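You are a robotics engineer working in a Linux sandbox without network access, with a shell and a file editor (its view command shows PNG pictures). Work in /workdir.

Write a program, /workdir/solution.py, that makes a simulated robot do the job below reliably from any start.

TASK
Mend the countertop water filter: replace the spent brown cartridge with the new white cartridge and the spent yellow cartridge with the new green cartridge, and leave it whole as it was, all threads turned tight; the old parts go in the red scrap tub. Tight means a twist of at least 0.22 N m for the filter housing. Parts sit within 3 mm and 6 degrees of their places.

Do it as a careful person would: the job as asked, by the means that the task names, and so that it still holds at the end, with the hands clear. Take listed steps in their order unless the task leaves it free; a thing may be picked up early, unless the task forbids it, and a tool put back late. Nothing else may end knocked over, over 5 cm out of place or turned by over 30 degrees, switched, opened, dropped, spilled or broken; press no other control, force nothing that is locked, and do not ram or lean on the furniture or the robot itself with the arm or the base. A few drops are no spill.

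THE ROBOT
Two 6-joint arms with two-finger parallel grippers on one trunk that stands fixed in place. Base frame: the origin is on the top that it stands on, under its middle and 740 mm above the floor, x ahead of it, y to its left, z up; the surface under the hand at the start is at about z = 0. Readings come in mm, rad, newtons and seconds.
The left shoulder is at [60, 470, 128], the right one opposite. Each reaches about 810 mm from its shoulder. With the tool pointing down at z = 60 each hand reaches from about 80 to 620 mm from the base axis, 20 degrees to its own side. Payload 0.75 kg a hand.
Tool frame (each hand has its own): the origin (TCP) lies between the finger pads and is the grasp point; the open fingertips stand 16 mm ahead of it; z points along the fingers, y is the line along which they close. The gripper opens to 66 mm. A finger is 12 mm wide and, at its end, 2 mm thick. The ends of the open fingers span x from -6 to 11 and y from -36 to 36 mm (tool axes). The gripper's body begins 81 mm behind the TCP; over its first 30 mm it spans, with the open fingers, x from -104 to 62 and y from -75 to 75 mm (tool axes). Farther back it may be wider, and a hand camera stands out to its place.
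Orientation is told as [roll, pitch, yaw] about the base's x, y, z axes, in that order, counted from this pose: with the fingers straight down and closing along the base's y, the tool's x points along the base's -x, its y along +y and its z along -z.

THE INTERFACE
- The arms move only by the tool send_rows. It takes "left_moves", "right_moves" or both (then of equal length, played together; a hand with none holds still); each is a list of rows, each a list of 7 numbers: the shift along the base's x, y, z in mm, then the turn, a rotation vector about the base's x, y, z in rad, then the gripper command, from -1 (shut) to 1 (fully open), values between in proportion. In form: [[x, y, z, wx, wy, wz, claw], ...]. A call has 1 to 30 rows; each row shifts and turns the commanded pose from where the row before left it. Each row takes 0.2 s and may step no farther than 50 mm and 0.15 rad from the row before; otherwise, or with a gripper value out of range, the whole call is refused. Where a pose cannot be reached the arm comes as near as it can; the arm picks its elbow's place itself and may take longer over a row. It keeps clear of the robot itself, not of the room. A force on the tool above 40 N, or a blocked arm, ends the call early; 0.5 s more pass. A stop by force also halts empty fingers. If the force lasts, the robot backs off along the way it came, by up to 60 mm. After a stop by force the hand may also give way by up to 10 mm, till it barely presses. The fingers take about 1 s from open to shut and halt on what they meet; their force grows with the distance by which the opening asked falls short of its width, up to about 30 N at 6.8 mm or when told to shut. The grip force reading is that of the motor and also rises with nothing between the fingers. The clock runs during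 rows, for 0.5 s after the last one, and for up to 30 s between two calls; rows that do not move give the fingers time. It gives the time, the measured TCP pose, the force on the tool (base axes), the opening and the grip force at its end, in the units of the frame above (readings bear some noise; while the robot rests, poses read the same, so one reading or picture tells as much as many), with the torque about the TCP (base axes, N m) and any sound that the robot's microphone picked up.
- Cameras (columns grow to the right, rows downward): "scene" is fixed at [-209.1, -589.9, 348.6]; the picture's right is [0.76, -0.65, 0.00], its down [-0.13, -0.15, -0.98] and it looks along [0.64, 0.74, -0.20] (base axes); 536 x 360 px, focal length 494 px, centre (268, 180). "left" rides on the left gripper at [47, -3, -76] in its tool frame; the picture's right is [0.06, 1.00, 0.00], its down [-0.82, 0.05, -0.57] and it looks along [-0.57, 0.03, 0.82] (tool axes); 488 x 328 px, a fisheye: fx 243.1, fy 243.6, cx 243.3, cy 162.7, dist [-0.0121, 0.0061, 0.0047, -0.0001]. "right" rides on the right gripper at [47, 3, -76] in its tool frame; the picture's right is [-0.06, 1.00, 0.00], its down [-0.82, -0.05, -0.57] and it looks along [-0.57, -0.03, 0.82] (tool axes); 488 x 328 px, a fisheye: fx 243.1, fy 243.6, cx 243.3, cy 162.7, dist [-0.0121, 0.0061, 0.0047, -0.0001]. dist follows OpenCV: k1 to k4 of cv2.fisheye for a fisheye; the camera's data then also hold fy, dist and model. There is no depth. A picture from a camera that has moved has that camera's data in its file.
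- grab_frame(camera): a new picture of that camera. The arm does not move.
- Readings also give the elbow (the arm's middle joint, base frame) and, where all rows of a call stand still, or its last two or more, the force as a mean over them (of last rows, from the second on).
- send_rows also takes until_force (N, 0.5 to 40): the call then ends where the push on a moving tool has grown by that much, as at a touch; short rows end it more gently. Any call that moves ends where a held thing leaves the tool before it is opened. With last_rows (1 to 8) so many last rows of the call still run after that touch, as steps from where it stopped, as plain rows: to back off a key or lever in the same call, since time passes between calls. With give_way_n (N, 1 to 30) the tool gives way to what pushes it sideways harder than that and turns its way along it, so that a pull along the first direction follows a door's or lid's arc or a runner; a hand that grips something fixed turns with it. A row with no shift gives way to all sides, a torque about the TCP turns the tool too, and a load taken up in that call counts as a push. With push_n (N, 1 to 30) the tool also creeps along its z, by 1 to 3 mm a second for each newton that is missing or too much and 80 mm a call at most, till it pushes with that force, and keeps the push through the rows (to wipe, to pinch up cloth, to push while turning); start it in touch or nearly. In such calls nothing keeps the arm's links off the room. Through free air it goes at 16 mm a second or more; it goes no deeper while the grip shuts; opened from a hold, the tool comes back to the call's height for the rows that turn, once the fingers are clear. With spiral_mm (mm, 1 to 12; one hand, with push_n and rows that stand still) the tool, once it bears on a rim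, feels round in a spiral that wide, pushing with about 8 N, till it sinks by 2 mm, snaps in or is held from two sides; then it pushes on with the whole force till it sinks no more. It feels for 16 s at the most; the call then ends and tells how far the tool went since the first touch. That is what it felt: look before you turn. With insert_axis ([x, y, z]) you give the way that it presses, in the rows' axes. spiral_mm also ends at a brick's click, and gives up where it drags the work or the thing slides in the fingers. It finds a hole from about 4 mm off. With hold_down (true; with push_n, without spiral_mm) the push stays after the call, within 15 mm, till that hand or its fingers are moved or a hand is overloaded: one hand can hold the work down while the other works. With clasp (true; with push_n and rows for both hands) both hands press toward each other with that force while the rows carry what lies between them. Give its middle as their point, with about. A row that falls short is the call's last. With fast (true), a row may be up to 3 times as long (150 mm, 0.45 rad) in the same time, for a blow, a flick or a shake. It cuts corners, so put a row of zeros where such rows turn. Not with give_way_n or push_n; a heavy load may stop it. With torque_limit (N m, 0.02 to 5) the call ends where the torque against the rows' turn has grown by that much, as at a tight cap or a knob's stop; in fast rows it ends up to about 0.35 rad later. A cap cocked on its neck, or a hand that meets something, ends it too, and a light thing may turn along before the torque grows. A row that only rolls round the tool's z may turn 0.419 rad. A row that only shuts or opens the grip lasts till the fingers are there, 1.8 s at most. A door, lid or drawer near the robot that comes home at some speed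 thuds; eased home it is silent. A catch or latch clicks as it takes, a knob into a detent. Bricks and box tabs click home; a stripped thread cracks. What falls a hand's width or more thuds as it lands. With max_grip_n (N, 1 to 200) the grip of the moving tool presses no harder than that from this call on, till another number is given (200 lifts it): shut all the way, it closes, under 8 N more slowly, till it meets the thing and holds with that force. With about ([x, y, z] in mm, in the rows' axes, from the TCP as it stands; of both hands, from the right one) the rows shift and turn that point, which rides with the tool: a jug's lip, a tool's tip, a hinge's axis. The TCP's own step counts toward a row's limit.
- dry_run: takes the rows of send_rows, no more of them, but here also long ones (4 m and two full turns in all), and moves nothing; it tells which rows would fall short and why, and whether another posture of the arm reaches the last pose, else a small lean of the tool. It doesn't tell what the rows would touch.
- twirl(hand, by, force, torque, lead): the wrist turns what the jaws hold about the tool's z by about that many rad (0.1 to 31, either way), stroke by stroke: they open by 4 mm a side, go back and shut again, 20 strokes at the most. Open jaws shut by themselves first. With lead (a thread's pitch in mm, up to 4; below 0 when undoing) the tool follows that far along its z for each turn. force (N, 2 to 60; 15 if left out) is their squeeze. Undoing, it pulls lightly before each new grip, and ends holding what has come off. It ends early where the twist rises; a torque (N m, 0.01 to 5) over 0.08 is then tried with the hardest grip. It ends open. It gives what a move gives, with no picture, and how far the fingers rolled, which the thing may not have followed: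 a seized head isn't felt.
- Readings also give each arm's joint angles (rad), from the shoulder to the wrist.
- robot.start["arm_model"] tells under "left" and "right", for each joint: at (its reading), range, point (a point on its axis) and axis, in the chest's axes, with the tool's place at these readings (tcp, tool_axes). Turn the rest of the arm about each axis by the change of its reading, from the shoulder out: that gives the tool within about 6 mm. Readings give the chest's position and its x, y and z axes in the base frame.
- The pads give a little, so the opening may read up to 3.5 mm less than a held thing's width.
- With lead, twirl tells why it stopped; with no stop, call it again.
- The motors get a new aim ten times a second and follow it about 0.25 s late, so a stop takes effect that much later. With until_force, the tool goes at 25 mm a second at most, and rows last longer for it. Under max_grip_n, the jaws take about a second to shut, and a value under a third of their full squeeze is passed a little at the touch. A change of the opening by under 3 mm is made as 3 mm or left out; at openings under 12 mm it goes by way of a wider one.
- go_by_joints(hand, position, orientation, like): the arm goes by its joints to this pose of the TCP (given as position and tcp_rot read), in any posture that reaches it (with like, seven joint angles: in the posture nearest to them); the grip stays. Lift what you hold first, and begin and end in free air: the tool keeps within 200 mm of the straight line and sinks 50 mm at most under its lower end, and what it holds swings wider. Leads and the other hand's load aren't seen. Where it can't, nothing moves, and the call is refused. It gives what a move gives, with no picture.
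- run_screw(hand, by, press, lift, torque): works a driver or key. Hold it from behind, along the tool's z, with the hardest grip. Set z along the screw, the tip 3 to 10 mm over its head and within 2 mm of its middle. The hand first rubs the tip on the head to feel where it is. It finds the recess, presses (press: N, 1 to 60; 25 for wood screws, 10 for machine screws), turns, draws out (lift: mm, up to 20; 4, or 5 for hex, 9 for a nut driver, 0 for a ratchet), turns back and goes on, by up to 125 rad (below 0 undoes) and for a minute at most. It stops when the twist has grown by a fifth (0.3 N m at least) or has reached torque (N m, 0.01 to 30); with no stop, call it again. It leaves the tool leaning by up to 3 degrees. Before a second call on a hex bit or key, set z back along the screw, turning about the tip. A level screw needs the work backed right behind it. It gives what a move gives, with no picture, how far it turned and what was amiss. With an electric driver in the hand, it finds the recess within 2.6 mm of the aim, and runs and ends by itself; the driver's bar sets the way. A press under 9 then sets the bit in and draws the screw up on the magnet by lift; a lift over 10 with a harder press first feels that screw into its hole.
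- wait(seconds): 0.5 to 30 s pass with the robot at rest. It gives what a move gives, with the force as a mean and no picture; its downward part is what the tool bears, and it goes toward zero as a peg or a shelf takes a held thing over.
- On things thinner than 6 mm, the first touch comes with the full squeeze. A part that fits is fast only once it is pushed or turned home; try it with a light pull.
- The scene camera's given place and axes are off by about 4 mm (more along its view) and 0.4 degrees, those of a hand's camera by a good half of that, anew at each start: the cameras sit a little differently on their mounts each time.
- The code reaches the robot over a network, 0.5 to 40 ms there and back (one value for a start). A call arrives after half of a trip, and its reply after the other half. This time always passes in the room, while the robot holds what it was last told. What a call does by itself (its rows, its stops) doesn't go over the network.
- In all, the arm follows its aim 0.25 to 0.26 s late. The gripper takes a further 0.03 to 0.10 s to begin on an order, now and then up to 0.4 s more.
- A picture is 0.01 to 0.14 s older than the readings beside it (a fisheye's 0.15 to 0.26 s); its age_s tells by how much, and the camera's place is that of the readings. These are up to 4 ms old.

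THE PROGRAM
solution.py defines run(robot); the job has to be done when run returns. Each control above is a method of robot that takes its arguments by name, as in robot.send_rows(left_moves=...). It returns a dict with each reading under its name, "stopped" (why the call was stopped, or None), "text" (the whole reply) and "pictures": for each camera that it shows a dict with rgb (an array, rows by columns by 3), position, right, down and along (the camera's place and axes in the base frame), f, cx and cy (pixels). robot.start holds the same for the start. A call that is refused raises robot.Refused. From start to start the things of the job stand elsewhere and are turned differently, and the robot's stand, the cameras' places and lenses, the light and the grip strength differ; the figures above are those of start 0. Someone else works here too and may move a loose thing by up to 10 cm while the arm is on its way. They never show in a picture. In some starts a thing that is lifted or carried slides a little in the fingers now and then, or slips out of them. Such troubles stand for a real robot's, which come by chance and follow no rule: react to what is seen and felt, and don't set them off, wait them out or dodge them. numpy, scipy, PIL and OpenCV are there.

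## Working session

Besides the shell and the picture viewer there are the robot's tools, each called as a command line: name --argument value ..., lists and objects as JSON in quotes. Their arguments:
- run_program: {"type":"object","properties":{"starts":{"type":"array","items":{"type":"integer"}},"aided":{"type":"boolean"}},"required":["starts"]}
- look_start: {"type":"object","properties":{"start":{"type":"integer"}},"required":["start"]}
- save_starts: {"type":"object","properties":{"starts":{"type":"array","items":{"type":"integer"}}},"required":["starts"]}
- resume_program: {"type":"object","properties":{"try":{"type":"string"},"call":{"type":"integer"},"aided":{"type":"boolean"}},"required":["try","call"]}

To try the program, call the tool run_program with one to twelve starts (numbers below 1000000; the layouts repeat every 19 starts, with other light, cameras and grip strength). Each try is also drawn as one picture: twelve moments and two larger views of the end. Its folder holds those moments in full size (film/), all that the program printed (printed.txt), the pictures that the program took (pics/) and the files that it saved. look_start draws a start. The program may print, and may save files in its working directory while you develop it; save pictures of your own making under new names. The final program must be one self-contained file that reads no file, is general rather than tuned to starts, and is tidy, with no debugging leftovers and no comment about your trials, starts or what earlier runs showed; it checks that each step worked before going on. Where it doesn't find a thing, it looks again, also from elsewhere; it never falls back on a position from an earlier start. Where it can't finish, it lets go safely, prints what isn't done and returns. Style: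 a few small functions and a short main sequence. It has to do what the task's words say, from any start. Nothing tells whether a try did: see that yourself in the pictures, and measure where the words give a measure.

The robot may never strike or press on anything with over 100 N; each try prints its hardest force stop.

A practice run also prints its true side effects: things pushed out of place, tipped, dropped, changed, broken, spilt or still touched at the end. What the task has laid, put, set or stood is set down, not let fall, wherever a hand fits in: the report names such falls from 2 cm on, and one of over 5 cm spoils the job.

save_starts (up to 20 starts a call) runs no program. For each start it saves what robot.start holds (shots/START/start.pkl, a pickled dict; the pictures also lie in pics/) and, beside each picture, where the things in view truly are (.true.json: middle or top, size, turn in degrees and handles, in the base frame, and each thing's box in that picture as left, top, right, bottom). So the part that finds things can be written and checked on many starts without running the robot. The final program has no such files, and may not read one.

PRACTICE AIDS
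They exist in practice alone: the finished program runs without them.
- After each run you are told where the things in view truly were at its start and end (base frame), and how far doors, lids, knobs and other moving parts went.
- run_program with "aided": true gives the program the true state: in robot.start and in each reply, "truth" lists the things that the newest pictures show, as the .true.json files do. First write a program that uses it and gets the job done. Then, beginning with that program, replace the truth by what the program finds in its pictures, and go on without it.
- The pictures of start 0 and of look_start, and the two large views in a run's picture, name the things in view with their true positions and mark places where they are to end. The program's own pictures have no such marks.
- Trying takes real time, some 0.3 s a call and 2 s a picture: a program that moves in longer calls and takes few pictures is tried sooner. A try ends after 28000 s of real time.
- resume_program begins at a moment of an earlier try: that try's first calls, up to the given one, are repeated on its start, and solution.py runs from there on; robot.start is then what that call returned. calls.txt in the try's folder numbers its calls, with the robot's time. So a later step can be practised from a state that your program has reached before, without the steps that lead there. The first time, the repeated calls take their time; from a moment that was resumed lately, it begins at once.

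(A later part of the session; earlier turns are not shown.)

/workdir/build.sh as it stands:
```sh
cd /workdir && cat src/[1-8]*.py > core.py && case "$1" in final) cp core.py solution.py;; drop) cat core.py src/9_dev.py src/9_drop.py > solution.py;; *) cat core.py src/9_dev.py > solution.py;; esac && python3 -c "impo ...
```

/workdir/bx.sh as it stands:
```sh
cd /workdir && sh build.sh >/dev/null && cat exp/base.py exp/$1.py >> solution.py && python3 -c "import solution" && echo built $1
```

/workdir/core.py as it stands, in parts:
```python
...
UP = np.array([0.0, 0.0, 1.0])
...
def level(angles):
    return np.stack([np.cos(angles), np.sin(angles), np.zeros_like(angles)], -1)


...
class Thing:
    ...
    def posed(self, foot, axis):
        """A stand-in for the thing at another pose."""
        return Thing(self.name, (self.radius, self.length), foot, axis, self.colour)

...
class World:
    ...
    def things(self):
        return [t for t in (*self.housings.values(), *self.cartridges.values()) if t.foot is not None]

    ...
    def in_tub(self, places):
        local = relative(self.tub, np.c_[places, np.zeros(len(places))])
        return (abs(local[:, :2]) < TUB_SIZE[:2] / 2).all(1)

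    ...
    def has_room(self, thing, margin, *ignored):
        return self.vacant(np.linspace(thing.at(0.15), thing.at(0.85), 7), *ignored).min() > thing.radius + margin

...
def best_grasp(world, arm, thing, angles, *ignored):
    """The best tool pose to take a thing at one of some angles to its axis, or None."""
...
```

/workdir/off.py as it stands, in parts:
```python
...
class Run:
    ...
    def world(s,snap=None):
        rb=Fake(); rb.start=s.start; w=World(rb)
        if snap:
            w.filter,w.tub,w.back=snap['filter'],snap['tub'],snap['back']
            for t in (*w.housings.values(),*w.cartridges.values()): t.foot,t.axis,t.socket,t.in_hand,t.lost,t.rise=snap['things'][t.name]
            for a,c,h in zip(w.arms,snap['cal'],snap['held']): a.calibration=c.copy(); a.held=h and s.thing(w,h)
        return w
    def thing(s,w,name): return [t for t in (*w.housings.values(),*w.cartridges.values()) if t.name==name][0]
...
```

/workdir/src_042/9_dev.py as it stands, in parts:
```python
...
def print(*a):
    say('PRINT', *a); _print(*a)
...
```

```bash
cd /workdir && sed -n 1,456p src/3_vision.py
```

```text
# ---------------------------------------------------------------- pictures

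class View:
    """A hand camera's picture with the posture it was taken from."""

    def __init__(self, arm, picture):
        self.arm, self.lens, self.angles = arm, picture, arm.angles
        self.rgb = np.asarray(picture["rgb"], np.float32)
        self.maps = {}
        self.aim()
        rows, columns = np.indices(self.rgb.shape[:2])
        self.clear = (np.hypot(columns - picture["cx"], rows - picture["cy"]) < 1.05 * picture["f"]).astype(np.uint8)
        cv2.rectangle(self.clear, (0, 0), (columns.max(), rows.max()), 0, 5)
        finger = np.array([(12, -1, 18), (12, 6, 18), (-7, -1, 18), (20, 44, -35), (22, 60, -74),
                           (-40, 60, -74), (-25, 0, -70)]) + [0, arm.gap / 2, 0]
        outline = np.vstack([np.linspace(a, b, 5) for a, b in itertools.combinations(finger, 2)])
        R, p = arm.pose()
        for side in (-1, 1):
            hull = cv2.convexHull(self.project(outline * [1, side, 1] @ R.T + p).astype(np.int32))
            cv2.fillConvexPoly(self.clear, hull, 0)

    def hide(self, thing):
        outline = self.project(contour(thing, thing.foot[None], thing.axis[None], self.eye, 8)[0][0])
        outline = (outline[:, None] + lattice([-4, 4], [-4, 4])).reshape(-1, 2)
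        cv2.fillConvexPoly(self.clear, cv2.convexHull(outline.astype(np.int32)), 0)

    def aim(self):
        self.R, self.eye = self.arm.camera(self.angles, self.arm.calibration)

    def project(self, points, camera=None):
        R, eye = camera or (self.R, self.eye)
        ray = (points - eye) @ R
        off = np.hypot(ray[..., 0], ray[..., 1]) + 1e-9
        angle = np.minimum(np.arctan2(off, ray[..., 2]), 1.7)
        scale = angle * np.polyval([*self.lens["dist"][::-1], 1], angle ** 2) / off
        return ray[..., :2] * scale[..., None] * [self.lens["f"], self.lens["fy"]] + [self.lens["cx"], self.lens["cy"]]

    def sees(self, pixels):
        return sample(self.clear, pixels) > 0

    def map(self, name, blur=0.0):
        """How much each pixel looks like a colour (0 to 1), or the picture's edge tensor."""
        if (name, blur) not in self.maps:
            if blur:
                image = cv2.GaussianBlur(self.map(name), (0, 0), blur)
            else:
                image = edge_tensor(self.rgb) if name == "edges" else likeness(self.rgb, self.clear, name)
            self.maps[name, blur] = image
        return self.maps[name, blur]


def sample(image, pixels):
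    flat = pixels.reshape(-1, 2).astype(np.float32)
    padded = np.pad(flat, ((0, 1024 - len(flat) % 1024), (0, 0))).reshape(-1, 1024, 2)
    values = cv2.remap(image, padded, None, cv2.INTER_LINEAR)
    return values.reshape(-1, *image.shape[2:])[:len(flat)].reshape(pixels.shape[:-1] + image.shape[2:])


def likeness(rgb, clear, colour):
    logs = np.log(rgb + 12)
    grey = (clear > 0) & (np.ptp(logs, axis=2) < 0.3) & (rgb[..., 1] > 45)
    table = np.median(logs[grey], axis=0) if grey.sum() > 500 else np.full(3, 4.9, np.float32)
    r, g, b = np.moveaxis(logs - table, -1, 0)
    if colour == "glow":
        return np.min([r, g, b], axis=0)
    if colour == "blue":
        return ramp(np.minimum(b - r, 2.5 * (b - g)), 0.12, 0.5)
    if colour == "red":
        return ramp(r - np.maximum(g, b), 0.45, 0.8) * ramp(g - b, 0.45, 0.3)
    if colour == "green":
        return ramp(g - np.maximum(r, b), 0.1, 0.35)
    if colour == "yellow":
        return ramp(g - b, 0.25, 0.55) * ramp(abs(r - g - 0.1), 0.32, 0.2)
    if colour == "brown":
        return ramp(r - g, 0.14, 0.3) * ramp(g - b, 0.1, 0.25) * ramp(g, 0.1, -0.1)
    glare = ramp(rgb.min(2), 238, 252) * ramp(g - cv2.blur(g * clear, (91, 91)), 0.02, 0.08)
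    return np.maximum(ramp(6 * (r - b) + 1.2 * g, -0.3, 1.3) * ramp(np.ptp([r, g, b], axis=0), 0.42, 0.3), 0.55 * glare)


def edge_tensor(rgb):
    logs = cv2.GaussianBlur(np.log(rgb + 25), (0, 0), 0.8)
    across, down = (cv2.Sobel(logs, cv2.CV_32F, *order, scale=0.125) for order in ((1, 0), (0, 1)))
    return np.dstack([(across * across).mean(2), (across * down).mean(2), (down * down).mean(2)])


def table_map(views, colour, height, cells):
    """Over each cell of the table, at a height: 1 if the views show a colour, -1 if not, 0 if it is unseen."""
    points = np.c_[cells, np.full(len(cells), height)]
    total, count = 0.0, 0.01
    for view in views:
        pixels = view.project(points)
        seen = view.sees(pixels) * (view.eye[2] / norm(points - view.eye)) ** 2
        total, count = total + seen * (2 * sample(view.map(colour), pixels) - 1), count + seen
    return total / count


def find_slab(views, colour, height, size, step=4.0):
    """Flat pose (x, y, yaw) of the rectangle of a colour and size, and how well it fits (up to 1)."""
    xs, ys = np.arange(-150, 700, step), np.arange(-550, 550, step)
    shown = table_map(views, colour, height, lattice(xs, ys)).reshape(len(xs), len(ys)).astype(np.float32)
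    shown = np.maximum(shown, 0.3 * shown)
    span = np.arange(-int(norm(size) / 2 / step) - 6, int(norm(size) / 2 / step) + 7) * step
    best = (-1.0, None)
    for yaw in np.arange(-np.pi / 2, np.pi / 2, np.pi / 60):
        beyond = (abs(lattice(span, span) @ rot(UP * yaw)[:2, :2]) - np.divide(size, 2)).max(1)
        kernel = np.where(beyond < 20, ramp(beyond, step / 2, -step / 2) * 2 - 1, 0) / (beyond < 20).sum()
        _, score, _, (j, i) = cv2.minMaxLoc(cv2.filter2D(shown, -1, kernel.reshape(len(span), -1)))
        best = max(best, (score, [xs[i], ys[j], yaw]), key=lambda found: found[0])
    return np.array(best[1]), best[0]


# ---------------------------------------------------------------- seeing the filter

OUTLINE, LABEL, TOP = range(3)


def filter_edges(eye, tops):
    """Edge points of the filter seen from a place in its frame: points, tangents, inward ways, kinds."""
    edges = []
    lengthwise = np.linspace(BASE_ENDS[0] + 12, BASE_ENDS[1] - 12, 60)
    crosswise = np.linspace(12 - BASE_HALF_WIDTH, BASE_HALF_WIDTH - 12, 20)
    for out, offset in zip(level(np.arange(4) * np.pi / 2),
                           (BASE_HALF_WIDTH, BASE_ENDS[1], BASE_HALF_WIDTH, -BASE_ENDS[0])):
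        along, long = abs(out[[1, 0, 2]]), abs(out[0]) > 0.5
        middle = out * (offset - BASE_FILLET) + UP * (BASE_FILLET if eye @ out > offset else BASE_TOP - BASE_FILLET)
        sight = (eye - middle) * (1 - along)
        graze = unit(np.cross(along, sight))
        graze = graze * np.sign(graze @ out) + unit(sight) * BASE_FILLET / norm(sight)
        edges.append((middle + BASE_FILLET * graze + np.outer(lengthwise if long else crosswise, along),
                      along, -graze, OUTLINE))
        reach, half = LABEL_HALF if long else LABEL_HALF[::-1]
        for y in SOCKETS.values():
            spread = np.outer(np.linspace(2.5 - half, half - 2.5, 10 if long else 5), along)
            edges.append(([LABEL_X, y, BASE_TOP + 0.3] + out * reach + spread, along, out, LABEL))
    for y in tops:   # the far half of a cartridge's top, where the housing's lid shows it
        out = level(np.arctan2(y - eye[1], -eye[0]) + np.linspace(-1.8, 1.8, 29))
        points = [0, y, BASE_TOP + CARTRIDGE[1] - 1.7] + 16.3 * out
        shown = norm((points + (eye - points) * 22 / (eye[2] - points[0, 2]))[:, :2] - [0, y]) < 22
        edges.append((points[shown], np.cross(UP, out)[shown], -out[shown], TOP))
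    points, along, inward = (np.vstack([np.broadcast_to(e[k], e[0].shape) for e in edges]) for k in range(3))
    return points, along, inward, np.concatenate([np.full(len(e[0]), e[3]) for e in edges])


def behind(points, eye, thing, margin=3.5):
    """Which points a thing hides."""
    sights = points + np.linspace(0, 1, 40)[:, None, None] * (eye - points)
    return (thing.distance(sights) < margin).any(0)


def match_edges(world, view, reach):
    """Look for the filter's edges within some pixels: model points, pixels found, normals, number sought."""
    pose = world.filter
    model, along, inward, kinds = filter_edges(relative(pose, view.eye), world.sealed())
    pixels, ahead, within = (view.project(placed(pose, model + way / 2)) for way in (0, along, inward))
    normals = unit(ahead - pixels)[:, ::-1] * [1, -1]
    normals *= np.sign(((within - pixels) * normals).sum(1))[:, None]
    sought = view.sees(pixels) & ((kinds == OUTLINE) | (reach < 9))
    for thing in world.screens():
        sought[sought] &= ~behind(placed(pose, model[sought]), view.eye, thing) | (kinds[sought] == TOP)
    model, inward, pixels, normals, kinds = (a[sought] for a in (model, inward, pixels, normals, kinds))
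    offsets = np.arange(-reach - 4, reach + 4.1, 0.5)
    lines = pixels[:, None] + offsets[:, None] * normals[:, None]
    blue = view.map("blue") if reach < 9 else cv2.morphologyEx(view.map("blue"), cv2.MORPH_CLOSE, np.ones((19, 19)))
    inside, colours = sample(blue, lines), sample(view.rgb, lines)
    on_top = kinds == TOP
    if on_top.any():
        spots = (model + 16.3 * inward)[on_top, None] + lattice([-8, 0, 8], [-8, 0, 8], [1.7])
        own = np.median(sample(view.rgb, view.project(placed(pose, spots))), axis=1)[:, None]
        inside[on_top] = ramp(norm(np.log((colours[on_top] + 15) / (own + 15))), 0.48, 0.08)
    steps = (inside[:, 13:-3] + inside[:, 11:-5] - inside[:, 5:-11] - inside[:, 3:-13]) / 2
    index = (steps * (1 - 0.3 * abs(offsets[8:-8]) / reach)).argmax(1) + 8
    for _ in range(2):   # to a fraction of a pixel, by how the two sides' colours mix
        window = np.take_along_axis(colours, (index[:, None] + np.arange(-4, 5))[..., None], 1)
        change = window[:, -2:].mean(1, keepdims=True) - window[:, :2].mean(1, keepdims=True)
        mix = ((window - window[:, :2].mean(1, keepdims=True)) * change).sum(2) / ((change ** 2).sum(2) + 1e-6)
        found = offsets[index] + 4.5 * (0.5 - np.clip(mix, 0, 1).mean(1))
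        index = np.clip(np.round(2 * (found - offsets[0])).astype(int), 4, len(offsets) - 5)
    good = (steps.max(1) > 0.36) & view.sees(pixels + (found - 3)[:, None] * normals)
    return model[good], (pixels + found[:, None] * normals)[good], normals[good], len(model)


CALIBRATION_SPREAD = np.r_[np.radians([1.2, 0.8, 0.8, 2.5, 2.5, 3.0, 0.3, 0.3, 0.3]), 2.5, 2.5, 2.5]


def adjust(world, views, matches, arms, soft):
    """Fit the filter's pose and the given arms' calibration to matched edges; gives the misses in pixels."""
    first = world.filter.copy()
    spread = np.r_[(50.0, 50.0, 0.3) if len(views) > 1 else (8.0, 8.0, 0.006), np.tile(CALIBRATION_SPREAD, len(arms))]

    def misses(x):
        state, parts = dict(zip(arms, (x * spread)[3:].reshape(-1, 12))), []
        for view, (model, pixels, normals, _) in zip(views, matches):
            camera = view.arm.camera(view.angles, state[view.arm]) if arms else None
            parts.append(((view.project(placed(first + (x * spread)[:3], model), camera) - pixels) * normals).sum(1))
        return np.concatenate(parts)

    def cost(x):
        miss = misses(x) / soft
        return np.r_[0.3 * np.sign(miss) * np.sqrt(np.log1p(miss ** 2)), x]

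    x = np.concatenate([np.zeros(3)] + [arm.calibration for arm in arms]) / spread
    x = least_squares(cost, x, max_nfev=8, x_scale="jac").x
    world.set_filter(first + (x * spread)[:3])
    for arm, values in zip(arms, (x * spread)[3:].reshape(-1, 12)):
        arm.calibration = values
    for view in views:
        view.aim()
    return misses(x)


def align_filter(world, views, reaches, arms=()):
    """Refine the filter's pose and the given arms' calibration. True if most of its edges fit."""
    for reach in reaches:
        matches = [match_edges(world, view, reach) for view in views]
        fitting = (abs(adjust(world, views, matches, arms, max(0.6, reach / 4))) < 1.8).sum()
    return fitting >= max(25 if len(views) > 1 else 0, 0.65 * sum(match[3] for match in matches))


def find_filter(world, views, arms=()):
    """Find the filter anywhere in the views; with arms, calibrate them on it."""
    middle = np.mean(BASE_ENDS)
    slab, _ = find_slab(views, "blue", BASE_TOP, (2 * BASE_HALF_WIDTH, np.ptp(BASE_ENDS)))
    world.set_filter(np.r_[placed(slab, [0, -middle, 0])[:2], slab[2]])
    align_filter(world, views, (24, 16, 10), arms)
    turned = np.r_[placed(world.filter, [0, 2 * middle, 0])[:2], world.filter[2] + np.pi]
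    label = [LABEL_X, SOCKETS["yellow"], 0] + lattice([-5, 0, 5], [-12, 0, 12], [0])
    world.set_filter(max(world.filter, turned, key=lambda pose: (
        table_map(views, "green", BASE_TOP, placed(pose, label)[:, :2]).clip(0).mean() + 0.1 * np.cos(pose[2]))))
    return align_filter(world, views, (8, 5, 3), arms)


def calibrate(world, views):
    """Calibrate each arm on the filter by itself, then bring the two to agree."""
    matches = []
    for arm in world.arms:
        own = [view for view in views if view.arm is arm]
        find_filter(world, own, [arm])
        matches += [match_edges(world, view, 3) for view in own]
    adjust(world, views, matches, world.arms, 30.0)
    return align_filter(world, views, (8, 5, 3), world.arms)


# ---------------------------------------------------------------- seeing cartridges and housings

class Thing:
    """A cylinder with the middle of its foot at `foot` and its axis toward its top."""

    def __init__(self, name, size, foot=None, axis=UP, colour=None):
        self.name, (self.radius, self.length), self.colour = name, size, colour
        self.foot, self.axis = foot, axis
        self.seen = SEEN.get(colour, 0.4)
        self.lost = foot is None   # whether it has to be sought before it is taken
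        self.misses = 0            # searches since it was last seen from close by
        self.socket = None         # the socket that it sits in or on
        self.rise = 0.0            # about how far a housing is up its thread
        self.in_hand = None        # foot and axis in the tool's frame while it is held

    @property
    def needed(self):
        """The evidence that will do for it; less after each search that was in vain."""
        return max(0.3, self.seen - 0.05 * self.misses)

    @property
    def lying(self):
        return self.axis[2] < 0.7

    @property
    def grip_angle(self):
        return np.arctan2(self.in_hand[1][0], -self.in_hand[1][2])

    def posed(self, foot, axis):
        """A stand-in for the thing at another pose."""
        return Thing(self.name, (self.radius, self.length), foot, axis, self.colour)

    def turn_over(self):
        self.foot, self.axis = self.at(1), -self.axis

    def at(self, part):
        return self.foot + self.axis * self.length * part

    def distance(self, points):
        along = (points - self.foot) @ self.axis
        radial = norm(points - self.foot - along[..., None] * self.axis) - self.radius
        return box_distance(np.stack([radial, abs(along - self.length / 2) - self.length / 2], -1))


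def box_distance(beyond):
    return norm(np.maximum(beyond, 0)) + np.minimum(beyond.max(-1), 0)


def radial_ways(feet, axes, eye, angles):
    """For many poses, the ways out from the axis at some angles from the side that faces the eye."""
    near = unit(np.cross(axes, np.cross(eye - feet, axes)))[:, None]
    return np.cos(angles)[..., None] * near + np.sin(angles)[..., None] * np.cross(axes[:, None], near)


def contour(thing, feet, axes, eye, count):
    """Points on the outline of a thing at many poses, and its tangents, in six runs of `count` points."""
    height = ((eye - feet) * axes).sum(-1, keepdims=True)
    graze = np.arccos(np.minimum(thing.radius / (norm(np.cross(eye - feet, axes))[:, None] + 1e-9), 1))
    spread = np.linspace(-1, 1, 2 * count)
    rims = [np.where(faces, np.pi + (np.pi - graze) * spread, graze * spread)
            for faces in (height < 0, height > thing.length)]
    out = radial_ways(feet, axes, eye, np.hstack([*rims, graze * np.ones(count), -graze * np.ones(count)]))
    sides = np.linspace(8, thing.length - 8, count)
    heights = np.r_[np.full(2 * count, 1.2), np.full(2 * count, thing.length - 1.5), sides, sides]
    heights = np.where((graze > 0) | (np.arange(6 * count) < 4 * count), heights, 8)   # end on, it shows no sides
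    along = np.where((np.arange(6 * count) < 4 * count)[:, None], np.cross(axes[:, None], out), axes[:, None])
    return feet[:, None] + heights[..., None] * axes[:, None] + (thing.radius - 0.2) * out, along


def squash(values, half):
    return values / (abs(values) + half)


def collar_evidence(view, feet, axes, blur):
    """How much a white ring stands out where a housing's mouth would be (-1 to 1)."""
    out = radial_ways(feet, axes, view.eye, np.linspace(-1.1, 1.1, 9))
    side = np.sign(((view.eye - feet) * axes).sum(1))[:, None, None]   # step across the line of sight
    pixels = [view.project(feet[:, None] + (COLLAR[0] - 0.48 * side * step) * out + (COLLAR[1] + step) * axes[:, None])
              for step in (-8.3, 0, 8.7)]
    outer, ring, inner = (sample(view.map("glow", 0.5 * blur), one) for one in pixels)
    return ((squash(ring - inner, 0.15) + 0.6 * squash(ring - outer, 0.15)) / 1.6 * view.sees(pixels[1])).mean(1)


def foreign_share(view, thing, feet, axes):
    """How much of a cartridge's lower side would have a colour that it can't have."""
    out = radial_ways(feet, axes, view.eye, np.linspace(-0.9, 0.9, 5))
    arcs = [(feet + axes * height)[:, None] + thing.radius * out for height in (9, 16, 24, 33)]
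    pixels = view.project(np.hstack(arcs))
    if thing.colour == "white":
        foreign = np.maximum(sample(view.map("blue"), pixels), ramp(sample(view.map("glow"), pixels), -1.1, -1.5))
    else:
        foreign = ramp(sample(view.map(thing.colour), pixels), 0.3, 0)
    return 0.7 * (foreign * view.sees(pixels)).mean(1)


def edge_strength(view, points, along, blur):
    """The pixels of points on a curve, its tangents there, and how plain an edge runs along it."""
    pixels = view.project(points)
    tangents = unit(view.project(points + along) - pixels)
    tensor, tx, ty = sample(view.map("edges", blur), pixels), tangents[..., 0], tangents[..., 1]
    lengthwise = tensor[..., 0] * tx * tx + 2 * tensor[..., 1] * tx * ty + tensor[..., 2] * ty * ty
    crosswise = tensor[..., 0] + tensor[..., 2] - lengthwise
    return pixels, tangents, np.maximum(np.sqrt(abs(crosswise)) - 1.5 * np.sqrt(abs(lengthwise)), 0)


def evidence(view, thing, feet, axes, blur, count):
    """How well a view shows a thing at each of many poses (up to 1), and how much of its outline is in sight."""
    pixels, tangents, strength = edge_strength(view, *contour(thing, feet, axes, view.eye, count), blur)
    score = squash(strength, 0.015)
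    if thing.colour:
        outward = tangents[..., ::-1] * [1, -1]
        middle = view.project(feet + axes * thing.length / 2)[:, None]
        outward *= np.sign(((pixels - middle) * outward).sum(-1, keepdims=True)) * (1 + 1.5 * blur)
        inner, outer = (sample(view.map(thing.colour, blur), pixels + way) for way in (-outward, outward))
        if thing.in_hand is None:
            score = 0.5 * score * (0.3 + 0.7 * ramp(inner, 0, 0.5)) + 0.5 * squash(inner - outer, 0.15)
        else:   # the hand's shade changes its colour
            score = 0.7 * score + 0.3 * squash(np.maximum(inner - outer, 0), 0.15)
            score -= foreign_share(view, thing, feet, axes)[:, None]
    else:
        score = 0.7 * score + 0.4 * collar_evidence(view, feet, axes, blur)[:, None]
    seen, runs = view.sees(pixels), norm(np.diff(pixels.reshape(len(feet), 6, count, 2), axis=2)).sum(2)
    weights = seen * np.repeat(ramp(runs, 0, 12), count, 1)
    return (score * weights).sum(1) / np.maximum(weights.sum(1), 1.2 * count), seen.mean(1)


def rate(views, thing, feet, axes, blur=0.5, count=10):
    """The views' evidence for each pose, weighted by how well they can see it."""
    total, weights = 0.0, 0.02
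    for view in views:
        score, seen = evidence(view, thing, feet, axes, blur, count)
        weight = seen ** 2 * (300 / norm(feet - view.eye)) ** 2
        total, weights = total + weight * score, weights + weight
    return total / weights


def climb(views, thing, shape, start, spread, stiffness=0.0):
    """Narrow a cloud of pose parameters, which shape() turns into feet and axes, down to: score, foot, axis."""
    random, best, scatter = np.random.default_rng(0), np.array(start, float), np.diag(np.square(spread))
    for blur in (2.5, 2.0, 1.5, 1.0, 0.7, 0.5, 0.5):
        trials = random.multivariate_normal(best, scatter, 20 * len(best) ** 2)
        scores = rate(views, thing, *shape(trials), blur) - stiffness * (((trials - start) / spread) ** 2).sum(1)
        elite = trials[np.argsort(-scores)[:len(trials) // 8]]
        best, scatter = elite.mean(0), 1.5 * np.cov(elite.T) + np.diag(np.square(spread)) / 900
    feet, axes = shape(best[None])
    return rate(views, thing, feet, axes)[0], feet[0], axes[0]


def peaks(places, scores, count, apart=25.0):
    """Indices of the best scores at places that lie apart."""
    scores, found = scores.copy(), []
    while len(found) < count and scores.max(initial=0) > 0:
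        found.append(scores.argmax())
        scores[norm(places - places[found[-1]]) < apart] = 0
    return found


def find_thing(world, views, thing, middle, radius, lying):
    """Best pose of a thing that stands or lies near a place: score, foot, axis."""
    def shape(x):
        axes = level(x[:, 2]) if lying else np.tile(UP, (len(x), 1))
        ground = np.c_[x[:, :2], world.floor(x[:, :2])]
        return ground + lying * (UP * thing.radius - axes * thing.length / 2), axes

    step = 7.0 if lying or radius > 40 else 3.0
    span = np.arange(-(radius // step), radius // step + 1) * step
    trials = lattice(span, span) + middle[:2]
    room = world.vacant(np.c_[trials, world.floor(trials) + thing.radius], thing)
    trials = trials[(room > thing.radius - 10) & (trials[:, 0] > TABLE_EDGE)]
    if lying:
        headings = np.arange(0, np.pi if thing.colour else 2 * np.pi, np.pi / 14)
        trials = np.c_[np.repeat(trials, len(headings), 0), np.tile(headings, len(trials))]
    found = [(0.0, thing.foot, thing.axis)]
    if len(trials):
        scores = np.concatenate([rate(views, thing, *shape(part), 2.5, 4)
                                 for part in np.array_split(trials, len(trials) // 5000 + 1)])
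        found += [climb(views, thing, shape, trials[index], (3.0, 3.0, 0.1)[:2 + lying])
                  for index in peaks(trials[:, :2], scores, 5)]
    return max(found, key=lambda one: one[0])


def upside_down(views, thing):
    """Whether the views show that a cartridge's ends are mixed up: only its foot has a bore."""
    rings = np.array([2, 11.5])[:, None, None] * level(np.arange(8) * np.pi / 4) @ frame(thing.axis).T
    total = 0.0
    for view, (part, sign) in itertools.product(views, ((1, 1), (0, -1))):
        facing, pixels = sign * unit(view.eye - thing.at(part)) @ thing.axis, view.project(thing.at(part) + rings)
        if facing > 0.45 and view.sees(pixels).all():
            middle, rim = np.log(sample(view.rgb, pixels).mean((1, 2)) + 12)
            total += sign * facing * (rim - middle - 0.2)
    return total > 0


def rate_in_socket(world, views, thing, key):
    """How well the views show a thing standing in a socket."""
    def shape(x):
        return world.seat(key, thing) + UP * (play - 1) + x, np.tile(UP, (len(x), 1))

    play, likeness_of_neck = (1.0, 0.0) if thing.colour else (THREAD_RISE / 2, 0.07)
    return climb(views, thing, shape, np.zeros(3), (1.5, 1.5, play), 0.01)[0] - likeness_of_neck


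def lid_slide(view, thing, shape, depth):
    """How far a held housing, whose top should lie at a depth in the grip, has slid: its lid's far rim shows it."""
    trials = lattice(np.arange(-5, 5.1, 0.5), [-1, 0, 1], np.arange(-14, 27, 0.5) - depth, [0])
    feet, axes = shape(trials)
    out = radial_ways(feet, axes, view.eye, np.pi + np.linspace(-1.3, 1.3, 25))
    rims = (feet + axes * (thing.length - 3))[:, None] + (thing.radius - 0.4) * out
    pixels, _, strength = edge_strength(view, rims, np.cross(axes[:, None], out), 0.5)
    scores = (squash(strength, 0.008) * view.sees(pixels)).mean(1)
    doubts = 0.003 * trials[:, 0] ** 2 + np.interp(trials[:, 2], [-20, 0, 8], [0.11, 0, 0.02])
    return trials[np.argmax(scores - doubts), 2]
```

```bash
cd /workdir && grep -H "isn't where it was" runs/0[2-4]*/trace.txt | sed -E 's/\/trace.txt:\[[0-9]+ t=[0-9]+\] PRINT Mishap://' | sort | uniq -c | tail -25; sh build.sh final; wc -l solution.py; tail -18 solution.py; python3 -m pyflakes solution.py 2>&1 | head; grep -nE "open\(|pickle|truth|trial[^s]|start [0-9]" solution.py | head; awk 'length > 120' solution.py | wc -l
```

```text
      1 runs/023_start7 the housing of the brown cartridge isn't where it was
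      1 runs/024_start10 the tub isn't where it was
      1 runs/025_start2 the housing of the brown cartridge isn't where it was
      1 runs/026_start12 the tub isn't where it was
      1 runs/026_start15 the yellow cartridge isn't where it was
      1 runs/031_start53 the filter isn't where it was
     11 runs/031_start54 the housing of the brown cartridge isn't where it was
      5 runs/031_start55 the housing of the brown cartridge isn't where it was
      1 runs/032_start61/trace.txt:    raise Trouble(f"the {thing.name} isn't where it was")
      1 runs/032_start61/trace.txt:<run_path>.Trouble: the housing of the yellow cartridge isn't where it was
      1 runs/032_start62/trace.txt:    raise Trouble(f"the {thing.name} isn't where it was")
      1 runs/032_start62/trace.txt:<run_path>.Trouble: the housing of the brown cartridge isn't where it was
      1 runs/032_start63/trace.txt:    raise Trouble(f"the {thing.name} isn't where it was")
      1 runs/032_start63/trace.txt:<run_path>.Trouble: the housing of the brown cartridge isn't where it was
      1 runs/032_start64/trace.txt:    raise Trouble(f"the {thing.name} isn't where it was")
      1 runs/032_start64/trace.txt:<run_path>.Trouble: the housing of the yellow cartridge isn't where it was
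     12 runs/033_start62 the housing of the brown cartridge isn't where it was
     12 runs/033_start63 the housing of the brown cartridge isn't where it was
      1 runs/034_start103 the brown cartridge isn't where it was
      1 runs/034_start107 the filter isn't where it was
      1 runs/043_start129 the filter isn't where it was
1641 core.py
1641 solution.py
            park(world, arm)
    for arm in world.arms:
        rest(world, arm)


def run(robot):
    world = World(robot)
    steps = [("find the things", survey)]
    for arm, spent, new in zip(world.arms, SPENT, NEW):
        steps += [(f"take the housing off the {spent} cartridge", open_housing, arm, spent),
                  (f"lay the {spent} cartridge in the tub", discard, world.cartridges[spent]),
                  (f"seat the {new} cartridge", insert, arm, world.cartridges[new], spent),
                  (f"screw the housing tight over the {new} cartridge", close_housing, arm, spent)]
    while steps and attempt(world, *steps[0][1:]):
        steps.pop(0)
    if world.tub is not None and not attempt(world, clear_hands):
        steps.append(("take the hands clear",))
    print("Not done: " + "; ".join(step[0] for step in steps) if steps else "The filter is mended.")
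python3.13: No module named pyflakes
0
```

```bash
cd /workdir && for r in runs/043*; do echo $(basename $r) $(for c in white green; do grep "see $c cartridge" $r/trace.txt | sed -n '1p;2p' | sed -E 's/.*(standing|lying) ([0-9]+) /\2/' | tr -s ' '; done); done; ls runs/043_start119
```

```text
043_start119 450[163.8 -63.4 0. ] 20[164.1 -62.9 0. ] 450[ 199.8 -160.7 0. ] 20[ 200.2 -160.7 0. ]
043_start120 450[ 38.5 313.1 0. ] 20[ 41.6 307.9 0. ] 450[129.6 222. 0. ] 20[128.9 219.7 0. ]
043_start121 450[194.9 258.4 0. ] 20[194.3 260.1 0. ] 450[ 98.8 133.3 0. ] 20[ 98.2 135.3 0. ]
043_start122 450[ 49.6 112.7 0. ] 450[ 319.8 -216.3 16.5] 450[126. 305.5 0. ] 20[126.5 307. 0. ]
043_start123 450[121.9 276.8 0. ] 450[128.4 271.6 16.5] 450[213.8 205.3 0. ] 20[213.6 206. 0. ]
043_start124 450[70.1 60.3 0. ] 20[72.1 60.6 0. ] 450[128.6 135.4 0. ] 20[130. 135.1 0. ]
043_start125 450[ 51.3 129.9 0. ] 450[396.2 297.2 16.5] 450[200.3 191.6 0. ] 20[200.4 191.7 0. ]
043_start126 450[ 66.6 221.4 0. ] 20[ 67.8 221.7 0. ] 450[75.6 41. 0. ] 20[75.6 40.5 0. ]
043_start127 450[ 39.9 -88.5 0. ] 450[ 52.9 -100.5 16.5] 450[ 90.6 132. 0. ] 20[ 91.5 133.2 0. ]
043_start128 450[144.8 331.3 0. ] 20[145.9 329.3 0. ] 450[ 143.6 -102.3 0. ] 20[ 144.1 -101.9 0. ]
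043_start129 450[199.1 37.7 0. ] 20[200.3 37. 0. ] 450[193.7 -96.7 0. ] 20[193. -97.9 0. ]
043_start130 450[-15.2 190.4 0. ] 450[-92.3 186.1 16.5] 450[312.3 68. 0. ] 20[311.9 67. 0. ]
calls.txt
film
film.png
log.pkl
pics
printed.txt
solution.py
trace.txt
```

```bash
cd /workdir && cat > exp/e10.py <<'E'
_rng = np.random.default_rng(); _done = set()
_approach = approach
def approach(world, arm, thing, angles):
    if not thing.socket and thing.name not in _done and not thing.lying:
        _done.add(thing.name)
        for _ in range(200):
            there = thing.posed(thing.foot + level(_rng.uniform(0, 6.28)) * _rng.uniform(35, 100), UP)
            if there.foot[0] > 0 and world.has_room(there, 25, thing) and not world.in_tub(there.foot[None, :2])[0] and best_grasp(world, arm, there, angles, thing):
                print('SHIFT', thing.name, there.foot - thing.foot); thing.foot = there.foot; break
    return _approach(world, arm, thing, angles)
_discard = discard
def discard(world, thing):
    if 'tub' not in _done and (thing.colour == 'yellow' or _rng.random() < 0.5):
        _done.add('tub'); d = level(_rng.uniform(0.3, 2.8)) * _rng.uniform(30, 100)
        print('SHIFT tub', d); world.tub = world.tub + d
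        for one in world.things():
            if one.colour == 'brown' and not one.socket and one.lying: one.foot = one.foot + d
    return _discard(world, thing)
E
sh bx.sh e10
```

```text
built e10
```

run_program --starts '[131,132,133,134,135,136]'

```text
start 131: the program ran to its end; ended at 928 s after 581 calls; force stops 0; side effects: none; picture: runs/044_start131/film.png
truly, at the start (base frame, mm): red seal middle [200.0, 15.0, 40.0], turned -90.0 degrees; white cartridge middle [25.0, 281.0, 48.0], turned 89.0 degrees; red seal middle [200.0, -70.0, 40.0], turned -90.0 degrees; black cartridge middle [200.0, -70.0, 86.0], turned -90.0 degrees; red seal middle [200.0, -155.0, 40.0], turned -90.0 degrees; green cartridge middle [91.0, -153.0, 48.0], turned 8.0 degrees; filter housing middle [200.0, 15.0, 98.0], turned -90.0 degrees; filter housing middle [200.0, -70.0, 98.0], turned -90.0 degrees; filter housing middle [200.0, -155.0, 98.0], turned -90.0 degrees; filter spout middle [200.0, -265.0, 125.0], turned -90.0 degrees; spent brown cartridge middle [200.0, 15.0, 86.0], turned -90.0 degrees; spent yellow cartridge middle [200.0, -155.0, 86.0], turned -90.0 degrees; red scrap tub top [210.0, 260.0, 4.0], turned 11.0 degrees; leaflet middle [428.0, 137.0, 133.0], turned -89.0 degrees; seal board middle [340.0, -240.0, 13.0], turned -90.0 degrees; filter base middle [200.0, -91.0, 30.0], turned -90.0 degrees
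truly, at the end (base frame, mm): red seal middle [200.0, 16.0, 40.0], turned -90.0 degrees; white cartridge middle [200.0, 16.0, 86.0], turned 58.0 degrees; black cartridge middle [200.0, -69.0, 86.0], turned -90.0 degrees; red seal middle [200.0, -154.0, 40.0], turned -90.0 degrees; green cartridge middle [200.0, -154.0, 86.0], turned 53.0 degrees; filter housing middle [200.0, 16.0, 98.0], turned 28.0 degrees; filter housing middle [200.0, -69.0, 98.0], turned -90.0 degrees; filter housing middle [200.0, -154.0, 98.0], turned -101.0 degrees; filter spout middle [200.0, -264.0, 125.0], turned -90.0 degrees; spent brown cartridge middle [189.0, 288.0, 21.0], turned -80.0 degrees; spent yellow cartridge middle [199.0, 239.0, 21.0], turned -78.0 degrees; red scrap tub top [209.0, 260.0, 4.0], turned 11.0 degrees; red scrap tub middle [209.0, 260.0, 20.0], turned 11.0 degrees; seal board middle [340.0, -240.0, 13.0], turned -90.0 degrees; leaflet middle [428.0, 137.0, 133.0], turned -89.0 degrees; filter base middle [200.0, -90.0, 30.0], turned -90.0 degrees
SHIFT white cartridge [ 53.5 -40.8   0. ]
Mishap: the white cartridge isn't where it was
Mishap: the white cartridge doesn't go into its socket
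SHIFT housing of the brown cartridge [ 2.8 56.1  0. ]
Mishap: the housing of the brown cartridge isn't where it was
SHIFT tub [30. 55.  0.]
SHIFT yellow cartridge [95.3 19.3  0. ]
Mishap: the yellow cartridge isn't where it was
Mishap: the tub isn't where it was
SHIFT green cartridge [-56.7  45.2   0. ]
Mishap: the green cartridge isn't where it was
SHIFT housing of the yellow cartridge [70.8 40.7  0. ]
Mishap: the housing of the yellow cartridge isn't where it was
The filter is mended.
calls 581 time 928.0 cpu 75

start 132: the program ran to its end; ended at 2315 s after 1763 calls; force stops 0; side effects: none; picture: runs/044_start132/film.png
truly, at the start (base frame, mm): red seal middle [300.0, 15.0, 40.0], turned -90.0 degrees; white cartridge middle [129.0, 77.0, 48.0], turned -25.0 degrees; red seal middle [300.0, -70.0, 40.0], turned -90.0 degrees; black cartridge middle [300.0, -70.0, 86.0], turned -90.0 degrees; red seal middle [300.0, -155.0, 40.0], turned -90.0 degrees; green cartridge middle [168.0, -66.0, 48.0], turned 134.0 degrees; filter housing middle [300.0, 15.0, 98.0], turned -90.0 degrees; filter housing middle [300.0, -70.0, 98.0], turned -90.0 degrees; filter housing middle [300.0, -155.0, 98.0], turned -90.0 degrees; filter spout middle [300.0, -264.0, 125.0], turned -90.0 degrees; spent brown cartridge middle [300.0, 15.0, 86.0], turned -90.0 degrees; spent yellow cartridge middle [300.0, -155.0, 86.0], turned -90.0 degrees; red scrap tub top [390.0, 223.0, 4.0], turned -103.0 degrees; filter base middle [300.0, -91.0, 30.0], turned -90.0 degrees; seal board middle [440.0, -240.0, 13.0], turned -90.0 degrees; red scrap tub middle [390.0, 223.0, 20.0], turned -103.0 degrees
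truly, at the end (base frame, mm): red seal middle [299.0, 15.0, 40.0], turned -90.0 degrees; white cartridge middle [299.0, 16.0, 86.0], turned -39.0 degrees; red seal middle [300.0, -70.0, 40.0], turned -90.0 degrees; black cartridge middle [300.0, -70.0, 86.0], turned -90.0 degrees; red seal middle [300.0, -155.0, 40.0], turned -90.0 degrees; green cartridge middle [168.0, -66.0, 48.0], turned 134.0 degrees; filter housing middle [299.0, 15.0, 98.0], turned 22.0 degrees; filter housing middle [300.0, -70.0, 98.0], turned -90.0 degrees; filter housing middle [143.0, -179.0, 56.0], turned -103.0 degrees; filter spout middle [300.0, -264.0, 125.0], turned -90.0 degrees; spent brown cartridge middle [368.0, 237.0, 21.0], turned -10.0 degrees; spent yellow cartridge middle [131.0, 49.0, 48.0], turned -109.0 degrees; red scrap tub top [388.0, 226.0, 4.0], turned -101.0 degrees; red scrap tub middle [388.0, 226.0, 20.0], turned -101.0 degrees; seal board middle [440.0, -240.0, 13.0], turned -90.0 degrees; filter base middle [300.0, -91.0, 30.0], turned -90.0 degrees
SHIFT white cartridge [ 26.6 -40.4   0. ]
Mishap: the white cartridge isn't where it was
SHIFT housing of the brown cartridge [-34.7  16.4   0. ]
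Mishap: the housing of the brown cartridge isn't where it was
SHIFT tub [66.  64.6  0. ]
SHIFT yellow cartridge [ 1.  66.9  0. ]
Mishap: the yellow cartridge isn't where it was
Mishap: the left hand can't get at the yellow cartridge
Mishap: the left hand can't get at the yellow cartridge
Mishap: the left hand can't get at the yellow cartridge
Mishap: the left hand can't get at the yellow cartridge
Mishap: the left hand can't get at the yellow cartridge
Mishap: the left hand can't get at the yellow cartridge
Mishap: the left hand can't get at the yellow cartridge
Mishap: the left hand can't get at the yellow cartridge
Mishap: the left hand can't get at the yellow cartridge
Mishap: the left hand can't get at the yellow cartridge
Mishap: the left hand can't get at the yellow cartridge
Not done: lay the yellow cartridge in the tub; seat the green cartridge; screw the housing tight over the green cartridge
calls 1763 time 2315.4 cpu 343

start 133: the program ran to its end; ended at 944 s after 571 calls; force stops 0; side effects: none; picture: runs/044_start133/film.png
truly, at the start (base frame, mm): red seal middle [350.0, 65.0, 40.0], turned -90.0 degrees; white cartridge middle [222.0, -16.0, 48.0], turned -75.0 degrees; red seal middle [350.0, -20.0, 40.0], turned -90.0 degrees; black cartridge middle [350.0, -20.0, 86.0], turned -90.0 degrees; red seal middle [350.0, -105.0, 40.0], turned -90.0 degrees; green cartridge middle [124.0, 45.0, 48.0], turned 168.0 degrees; filter housing middle [350.0, 65.0, 98.0], turned -90.0 degrees; filter housing middle [350.0, -20.0, 98.0], turned -90.0 degrees; filter housing middle [350.0, -105.0, 98.0], turned -90.0 degrees; filter spout middle [350.0, -215.0, 125.0], turned -90.0 degrees; spent brown cartridge middle [350.0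, 65.0, 86.0], turned -90.0 degrees; spent yellow cartridge middle [350.0, -105.0, 86.0], turned -90.0 degrees; red scrap tub top [419.0, 275.0, 4.0], turned -106.0 degrees; filter base middle [350.0, -41.0, 30.0], turned -90.0 degrees; red scrap tub middle [419.0, 275.0, 20.0], turned -106.0 degrees; seal board middle [490.0, -190.0, 13.0], turned -90.0 degrees
truly, at the end (base frame, mm): red seal middle [349.0, 64.0, 40.0], turned -90.0 degrees; white cartridge middle [349.0, 63.0, 86.0], turned -150.0 degrees; red seal middle [348.0, -21.0, 40.0], turned -90.0 degrees; black cartridge middle [348.0, -21.0, 86.0], turned -90.0 degrees; red seal middle [348.0, -106.0, 40.0], turned -90.0 degrees; green cartridge middle [349.0, -106.0, 86.0], turned -162.0 degrees; filter housing middle [349.0, 64.0, 98.0], turned 14.0 degrees; filter housing middle [348.0, -21.0, 98.0], turned -90.0 degrees; filter housing middle [348.0, -106.0, 98.0], turned -87.0 degrees; filter spout middle [348.0, -215.0, 125.0], turned -90.0 degrees; spent brown cartridge middle [441.0, 262.0, 21.0], turned -19.0 degrees; spent yellow cartridge middle [410.0, 283.0, 20.0], turned -17.0 degrees; red scrap tub top [419.0, 275.0, 4.0], turned -106.0 degrees; red scrap tub middle [419.0, 275.0, 20.0], turned -106.0 degrees; seal board middle [490.0, -190.0, 13.0], turned -90.0 degrees
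SHIFT tub [49.8 49.8  0. ]
Mishap: the tub isn't where it was
SHIFT brown cartridge [-61.9 -17.5   0. ]
Mishap: the brown cartridge isn't where it was
SHIFT white cartridge [-96.4  -4.6   0. ]
Mishap: the white cartridge isn't where it was
SHIFT housing of the brown cartridge [-7.8 44.4  0. ]
SHIFT green cartridge [ 5.1 38.3  0. ]
Mishap: the green cartridge isn't where it was
SHIFT housing of the yellow cartridge [-33.1 -91.2   0. ]
Mishap: the housing of the yellow cartridge isn't where it was
The filter is mended.
calls 571 time 944.4 cpu 62

start 134: the program ran to its end; ended at 1011 s after 612 calls; force stops 0; side effects: none; picture: runs/044_start134/film.png
truly, at the start (base frame, mm): red seal middle [250.0, 65.0, 40.0], turned -90.0 degrees; white cartridge middle [41.0, 129.0, 48.0], turned 160.0 degrees; red seal middle [250.0, -20.0, 40.0], turned -90.0 degrees; black cartridge middle [250.0, -20.0, 86.0], turned -90.0 degrees; red seal middle [250.0, -105.0, 40.0], turned -90.0 degrees; green cartridge middle [142.0, 89.0, 48.0], turned -110.0 degrees; filter housing middle [250.0, 65.0, 98.0], turned -90.0 degrees; filter housing middle [250.0, -20.0, 98.0], turned -90.0 degrees; filter housing middle [250.0, -105.0, 98.0], turned -90.0 degrees; filter spout middle [250.0, -215.0, 125.0], turned -90.0 degrees; spent brown cartridge middle [250.0, 65.0, 86.0], turned -90.0 degrees; spent yellow cartridge middle [250.0, -105.0, 86.0], turned -90.0 degrees; red scrap tub top [258.0, 300.0, 4.0], turned 49.0 degrees; leaflet middle [484.0, 185.0, 133.0], turned -88.0 degrees; filter base middle [250.0, -41.0, 30.0], turned -90.0 degrees; red scrap tub middle [258.0, 300.0, 20.0], turned 49.0 degrees
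truly, at the end (base frame, mm): red seal middle [250.0, 65.0, 40.0], turned -90.0 degrees; white cartridge middle [250.0, 65.0, 86.0], turned 159.0 degrees; red seal middle [250.0, -20.0, 40.0], turned -90.0 degrees; black cartridge middle [250.0, -20.0, 86.0], turned -90.0 degrees; red seal middle [250.0, -105.0, 40.0], turned -90.0 degrees; green cartridge middle [250.0, -105.0, 86.0], turned -171.0 degrees; filter housing middle [250.0, 65.0, 98.0], turned 23.0 degrees; filter housing middle [250.0, -20.0, 98.0], turned -90.0 degrees; filter housing middle [250.0, -105.0, 98.0], turned -100.0 degrees; filter spout middle [250.0, -215.0, 125.0], turned -90.0 degrees; spent brown cartridge middle [235.0, 321.0, 21.0], turned 140.0 degrees; spent yellow cartridge middle [285.0, 267.0, 20.0], turned 140.0 degrees; red scrap tub top [258.0, 299.0, 4.0], turned 51.0 degrees; red scrap tub middle [258.0, 299.0, 20.0], turned 51.0 degrees; leaflet middle [484.0, 185.0, 133.0], turned -88.0 degrees; seal board middle [390.0, -190.0, 13.0], turned -90.0 degrees
SHIFT tub [ 3.8 99.5  0. ]
Mishap: the tub isn't where it was
SHIFT brown cartridge [-36.2 -15.4   0. ]
Mishap: the brown cartridge isn't where it was
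SHIFT white cartridge [ 3.8 85.   0. ]
Mishap: the white cartridge isn't where it was
SHIFT housing of the brown cartridge [-40.4  38.    0. ]
Mishap: the housing of the brown cartridge isn't where it was
SHIFT green cartridge [-48.5 -31.3   0. ]
Mishap: the green cartridge isn't where it was
SHIFT housing of the yellow cartridge [-10.3 -58.6   0. ]
Mishap: the housing of the yellow cartridge isn't where it was
The filter is mended.
calls 612 time 1010.9 cpu 78

start 135: the program ran to its end; ended at 1124 s after 651 calls; force stops 0; side effects: none; picture: runs/044_start135/film.png
truly, at the start (base frame, mm): red seal middle [200.0, 15.0, 40.0], turned -90.0 degrees; white cartridge middle [126.0, 221.0, 48.0], turned -26.0 degrees; red seal middle [200.0, -70.0, 40.0], turned -90.0 degrees; black cartridge middle [200.0, -70.0, 86.0], turned -90.0 degrees; red seal middle [200.0, -155.0, 40.0], turned -90.0 degrees; green cartridge middle [53.0, 140.0, 48.0], turned 65.0 degrees; filter housing middle [200.0, 15.0, 98.0], turned -90.0 degrees; filter housing middle [200.0, -70.0, 98.0], turned -90.0 degrees; filter housing middle [200.0, -155.0, 98.0], turned -90.0 degrees; filter spout middle [200.0, -265.0, 125.0], turned -90.0 degrees; spent brown cartridge middle [200.0, 15.0, 86.0], turned -90.0 degrees; spent yellow cartridge middle [200.0, -155.0, 86.0], turned -90.0 degrees; red scrap tub top [267.0, 238.0, 4.0], turned -96.0 degrees; seal board middle [340.0, -240.0, 13.0], turned -90.0 degrees; leaflet middle [510.0, 76.0, 133.0], turned -88.0 degrees; filter base middle [200.0, -91.0, 30.0], turned -90.0 degrees
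truly, at the end (base frame, mm): red seal middle [200.0, 15.0, 40.0], turned -90.0 degrees; white cartridge middle [200.0, 14.0, 86.0], turned -71.0 degrees; red seal middle [200.0, -70.0, 40.0], turned -90.0 degrees; black cartridge middle [200.0, -70.0, 86.0], turned -90.0 degrees; red seal middle [200.0, -155.0, 40.0], turned -90.0 degrees; green cartridge middle [200.0, -156.0, 86.0], turned 34.0 degrees; filter housing middle [200.0, 15.0, 98.0], turned 34.0 degrees; filter housing middle [200.0, -70.0, 98.0], turned -90.0 degrees; filter housing middle [200.0, -155.0, 98.0], turned 105.0 degrees; filter spout middle [200.0, -265.0, 125.0], turned -90.0 degrees; spent brown cartridge middle [296.0, 231.0, 20.0], turned 173.0 degrees; spent yellow cartridge middle [254.0, 235.0, 20.0], turned 173.0 degrees; red scrap tub top [267.0, 238.0, 4.0], turned -96.0 degrees; red scrap tub middle [267.0, 238.0, 20.0], turned -96.0 degrees; seal board middle [340.0, -240.0, 13.0], turned -90.0 degrees; filter base middle [200.0, -91.0, 30.0], turned -90.0 degrees
SHIFT tub [62.8 40.6  0. ]
Mishap: the tub isn't where it was
SHIFT white cartridge [-60.5  63.1   0. ]
Mishap: the white cartridge isn't where it was
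SHIFT housing of the brown cartridge [54.7  7.5  0. ]
Mishap: the housing of the brown cartridge isn't where it was
Mishap: the right arm was stopped: stopped in row 14 (right hand): the held thing left the tool; the commanded pose is now the measured one
SHIFT yellow cartridge [-72.9  21.4   0. ]
Mishap: the yellow cartridge isn't where it was
SHIFT green cartridge [11.  55.7  0. ]
Mishap: the green cartridge isn't where it was
SHIFT housing of the yellow cartridge [-23.  -35.6   0. ]
Mishap: the housing of the yellow cartridge isn't where it was
The filter is mended.
calls 651 time 1123.8 cpu 75

start 136: the program ran to its end; ended at 949 s after 583 calls; force stops 0; side effects: none; picture: runs/044_start136/film.png
truly, at the start (base frame, mm): red seal middle [300.0, 15.0, 40.0], turned -90.0 degrees; white cartridge middle [130.0, 148.0, 48.0], turned -105.0 degrees; red seal middle [300.0, -70.0, 40.0], turned -90.0 degrees; black cartridge middle [300.0, -70.0, 86.0], turned -90.0 degrees; red seal middle [300.0, -155.0, 40.0], turned -90.0 degrees; green cartridge middle [128.0, 22.0, 48.0], turned 106.0 degrees; filter housing middle [300.0, 15.0, 98.0], turned -90.0 degrees; filter housing middle [300.0, -70.0, 98.0], turned -90.0 degrees; filter housing middle [300.0, -155.0, 98.0], turned -90.0 degrees; filter spout middle [300.0, -265.0, 125.0], turned -90.0 degrees; spent brown cartridge middle [300.0, 15.0, 86.0], turned -90.0 degrees; spent yellow cartridge middle [300.0, -155.0, 86.0], turned -90.0 degrees; red scrap tub top [359.0, 218.0, 4.0], turned -93.0 degrees; red scrap tub middle [359.0, 218.0, 20.0], turned -93.0 degrees; filter base middle [300.0, -91.0, 30.0], turned -90.0 degrees; leaflet middle [575.0, 166.0, 133.0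], turned -95.0 degrees
truly, at the end (base frame, mm): red seal middle [300.0, 14.0, 40.0], turned -90.0 degrees; white cartridge middle [299.0, 14.0, 86.0], turned -121.0 degrees; red seal middle [299.0, -71.0, 40.0], turned -90.0 degrees; black cartridge middle [300.0, -71.0, 86.0], turned -90.0 degrees; red seal middle [299.0, -156.0, 40.0], turned -90.0 degrees; green cartridge middle [300.0, -156.0, 86.0], turned 121.0 degrees; filter housing middle [300.0, 14.0, 98.0], turned 26.0 degrees; filter housing middle [299.0, -71.0, 98.0], turned -90.0 degrees; filter housing middle [299.0, -156.0, 98.0], turned -89.0 degrees; filter spout middle [299.0, -265.0, 125.0], turned -90.0 degrees; spent brown cartridge middle [345.0, 228.0, 20.0], turned -7.0 degrees; spent yellow cartridge middle [385.0, 213.0, 20.0], turned 178.0 degrees; red scrap tub top [359.0, 218.0, 4.0], turned -93.0 degrees; red scrap tub middle [359.0, 218.0, 20.0], turned -93.0 degrees; seal board middle [440.0, -240.0, 13.0], turned -90.0 degrees; filter base middle [299.0, -92.0, 30.0], turned -90.0 degrees
SHIFT tub [-2.3 52.2  0. ]
Mishap: the tub isn't where it was
SHIFT white cartridge [ 32.6 -34.7   0. ]
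Mishap: the white cartridge isn't where it was
SHIFT housing of the brown cartridge [-39.7  -9.7   0. ]
Mishap: the housing of the brown cartridge isn't where it was
SHIFT yellow cartridge [-17.5  31.    0. ]
Mishap: the yellow cartridge isn't where it was
SHIFT green cartridge [-37.6  14.6   0. ]
Mishap: the green cartridge isn't where it was
SHIFT housing of the yellow cartridge [-28.2 -71.1   0. ]
Mishap: the housing of the yellow cartridge isn't where it was
The filter is mended.
calls 583 time 949.5 cpu 67
```

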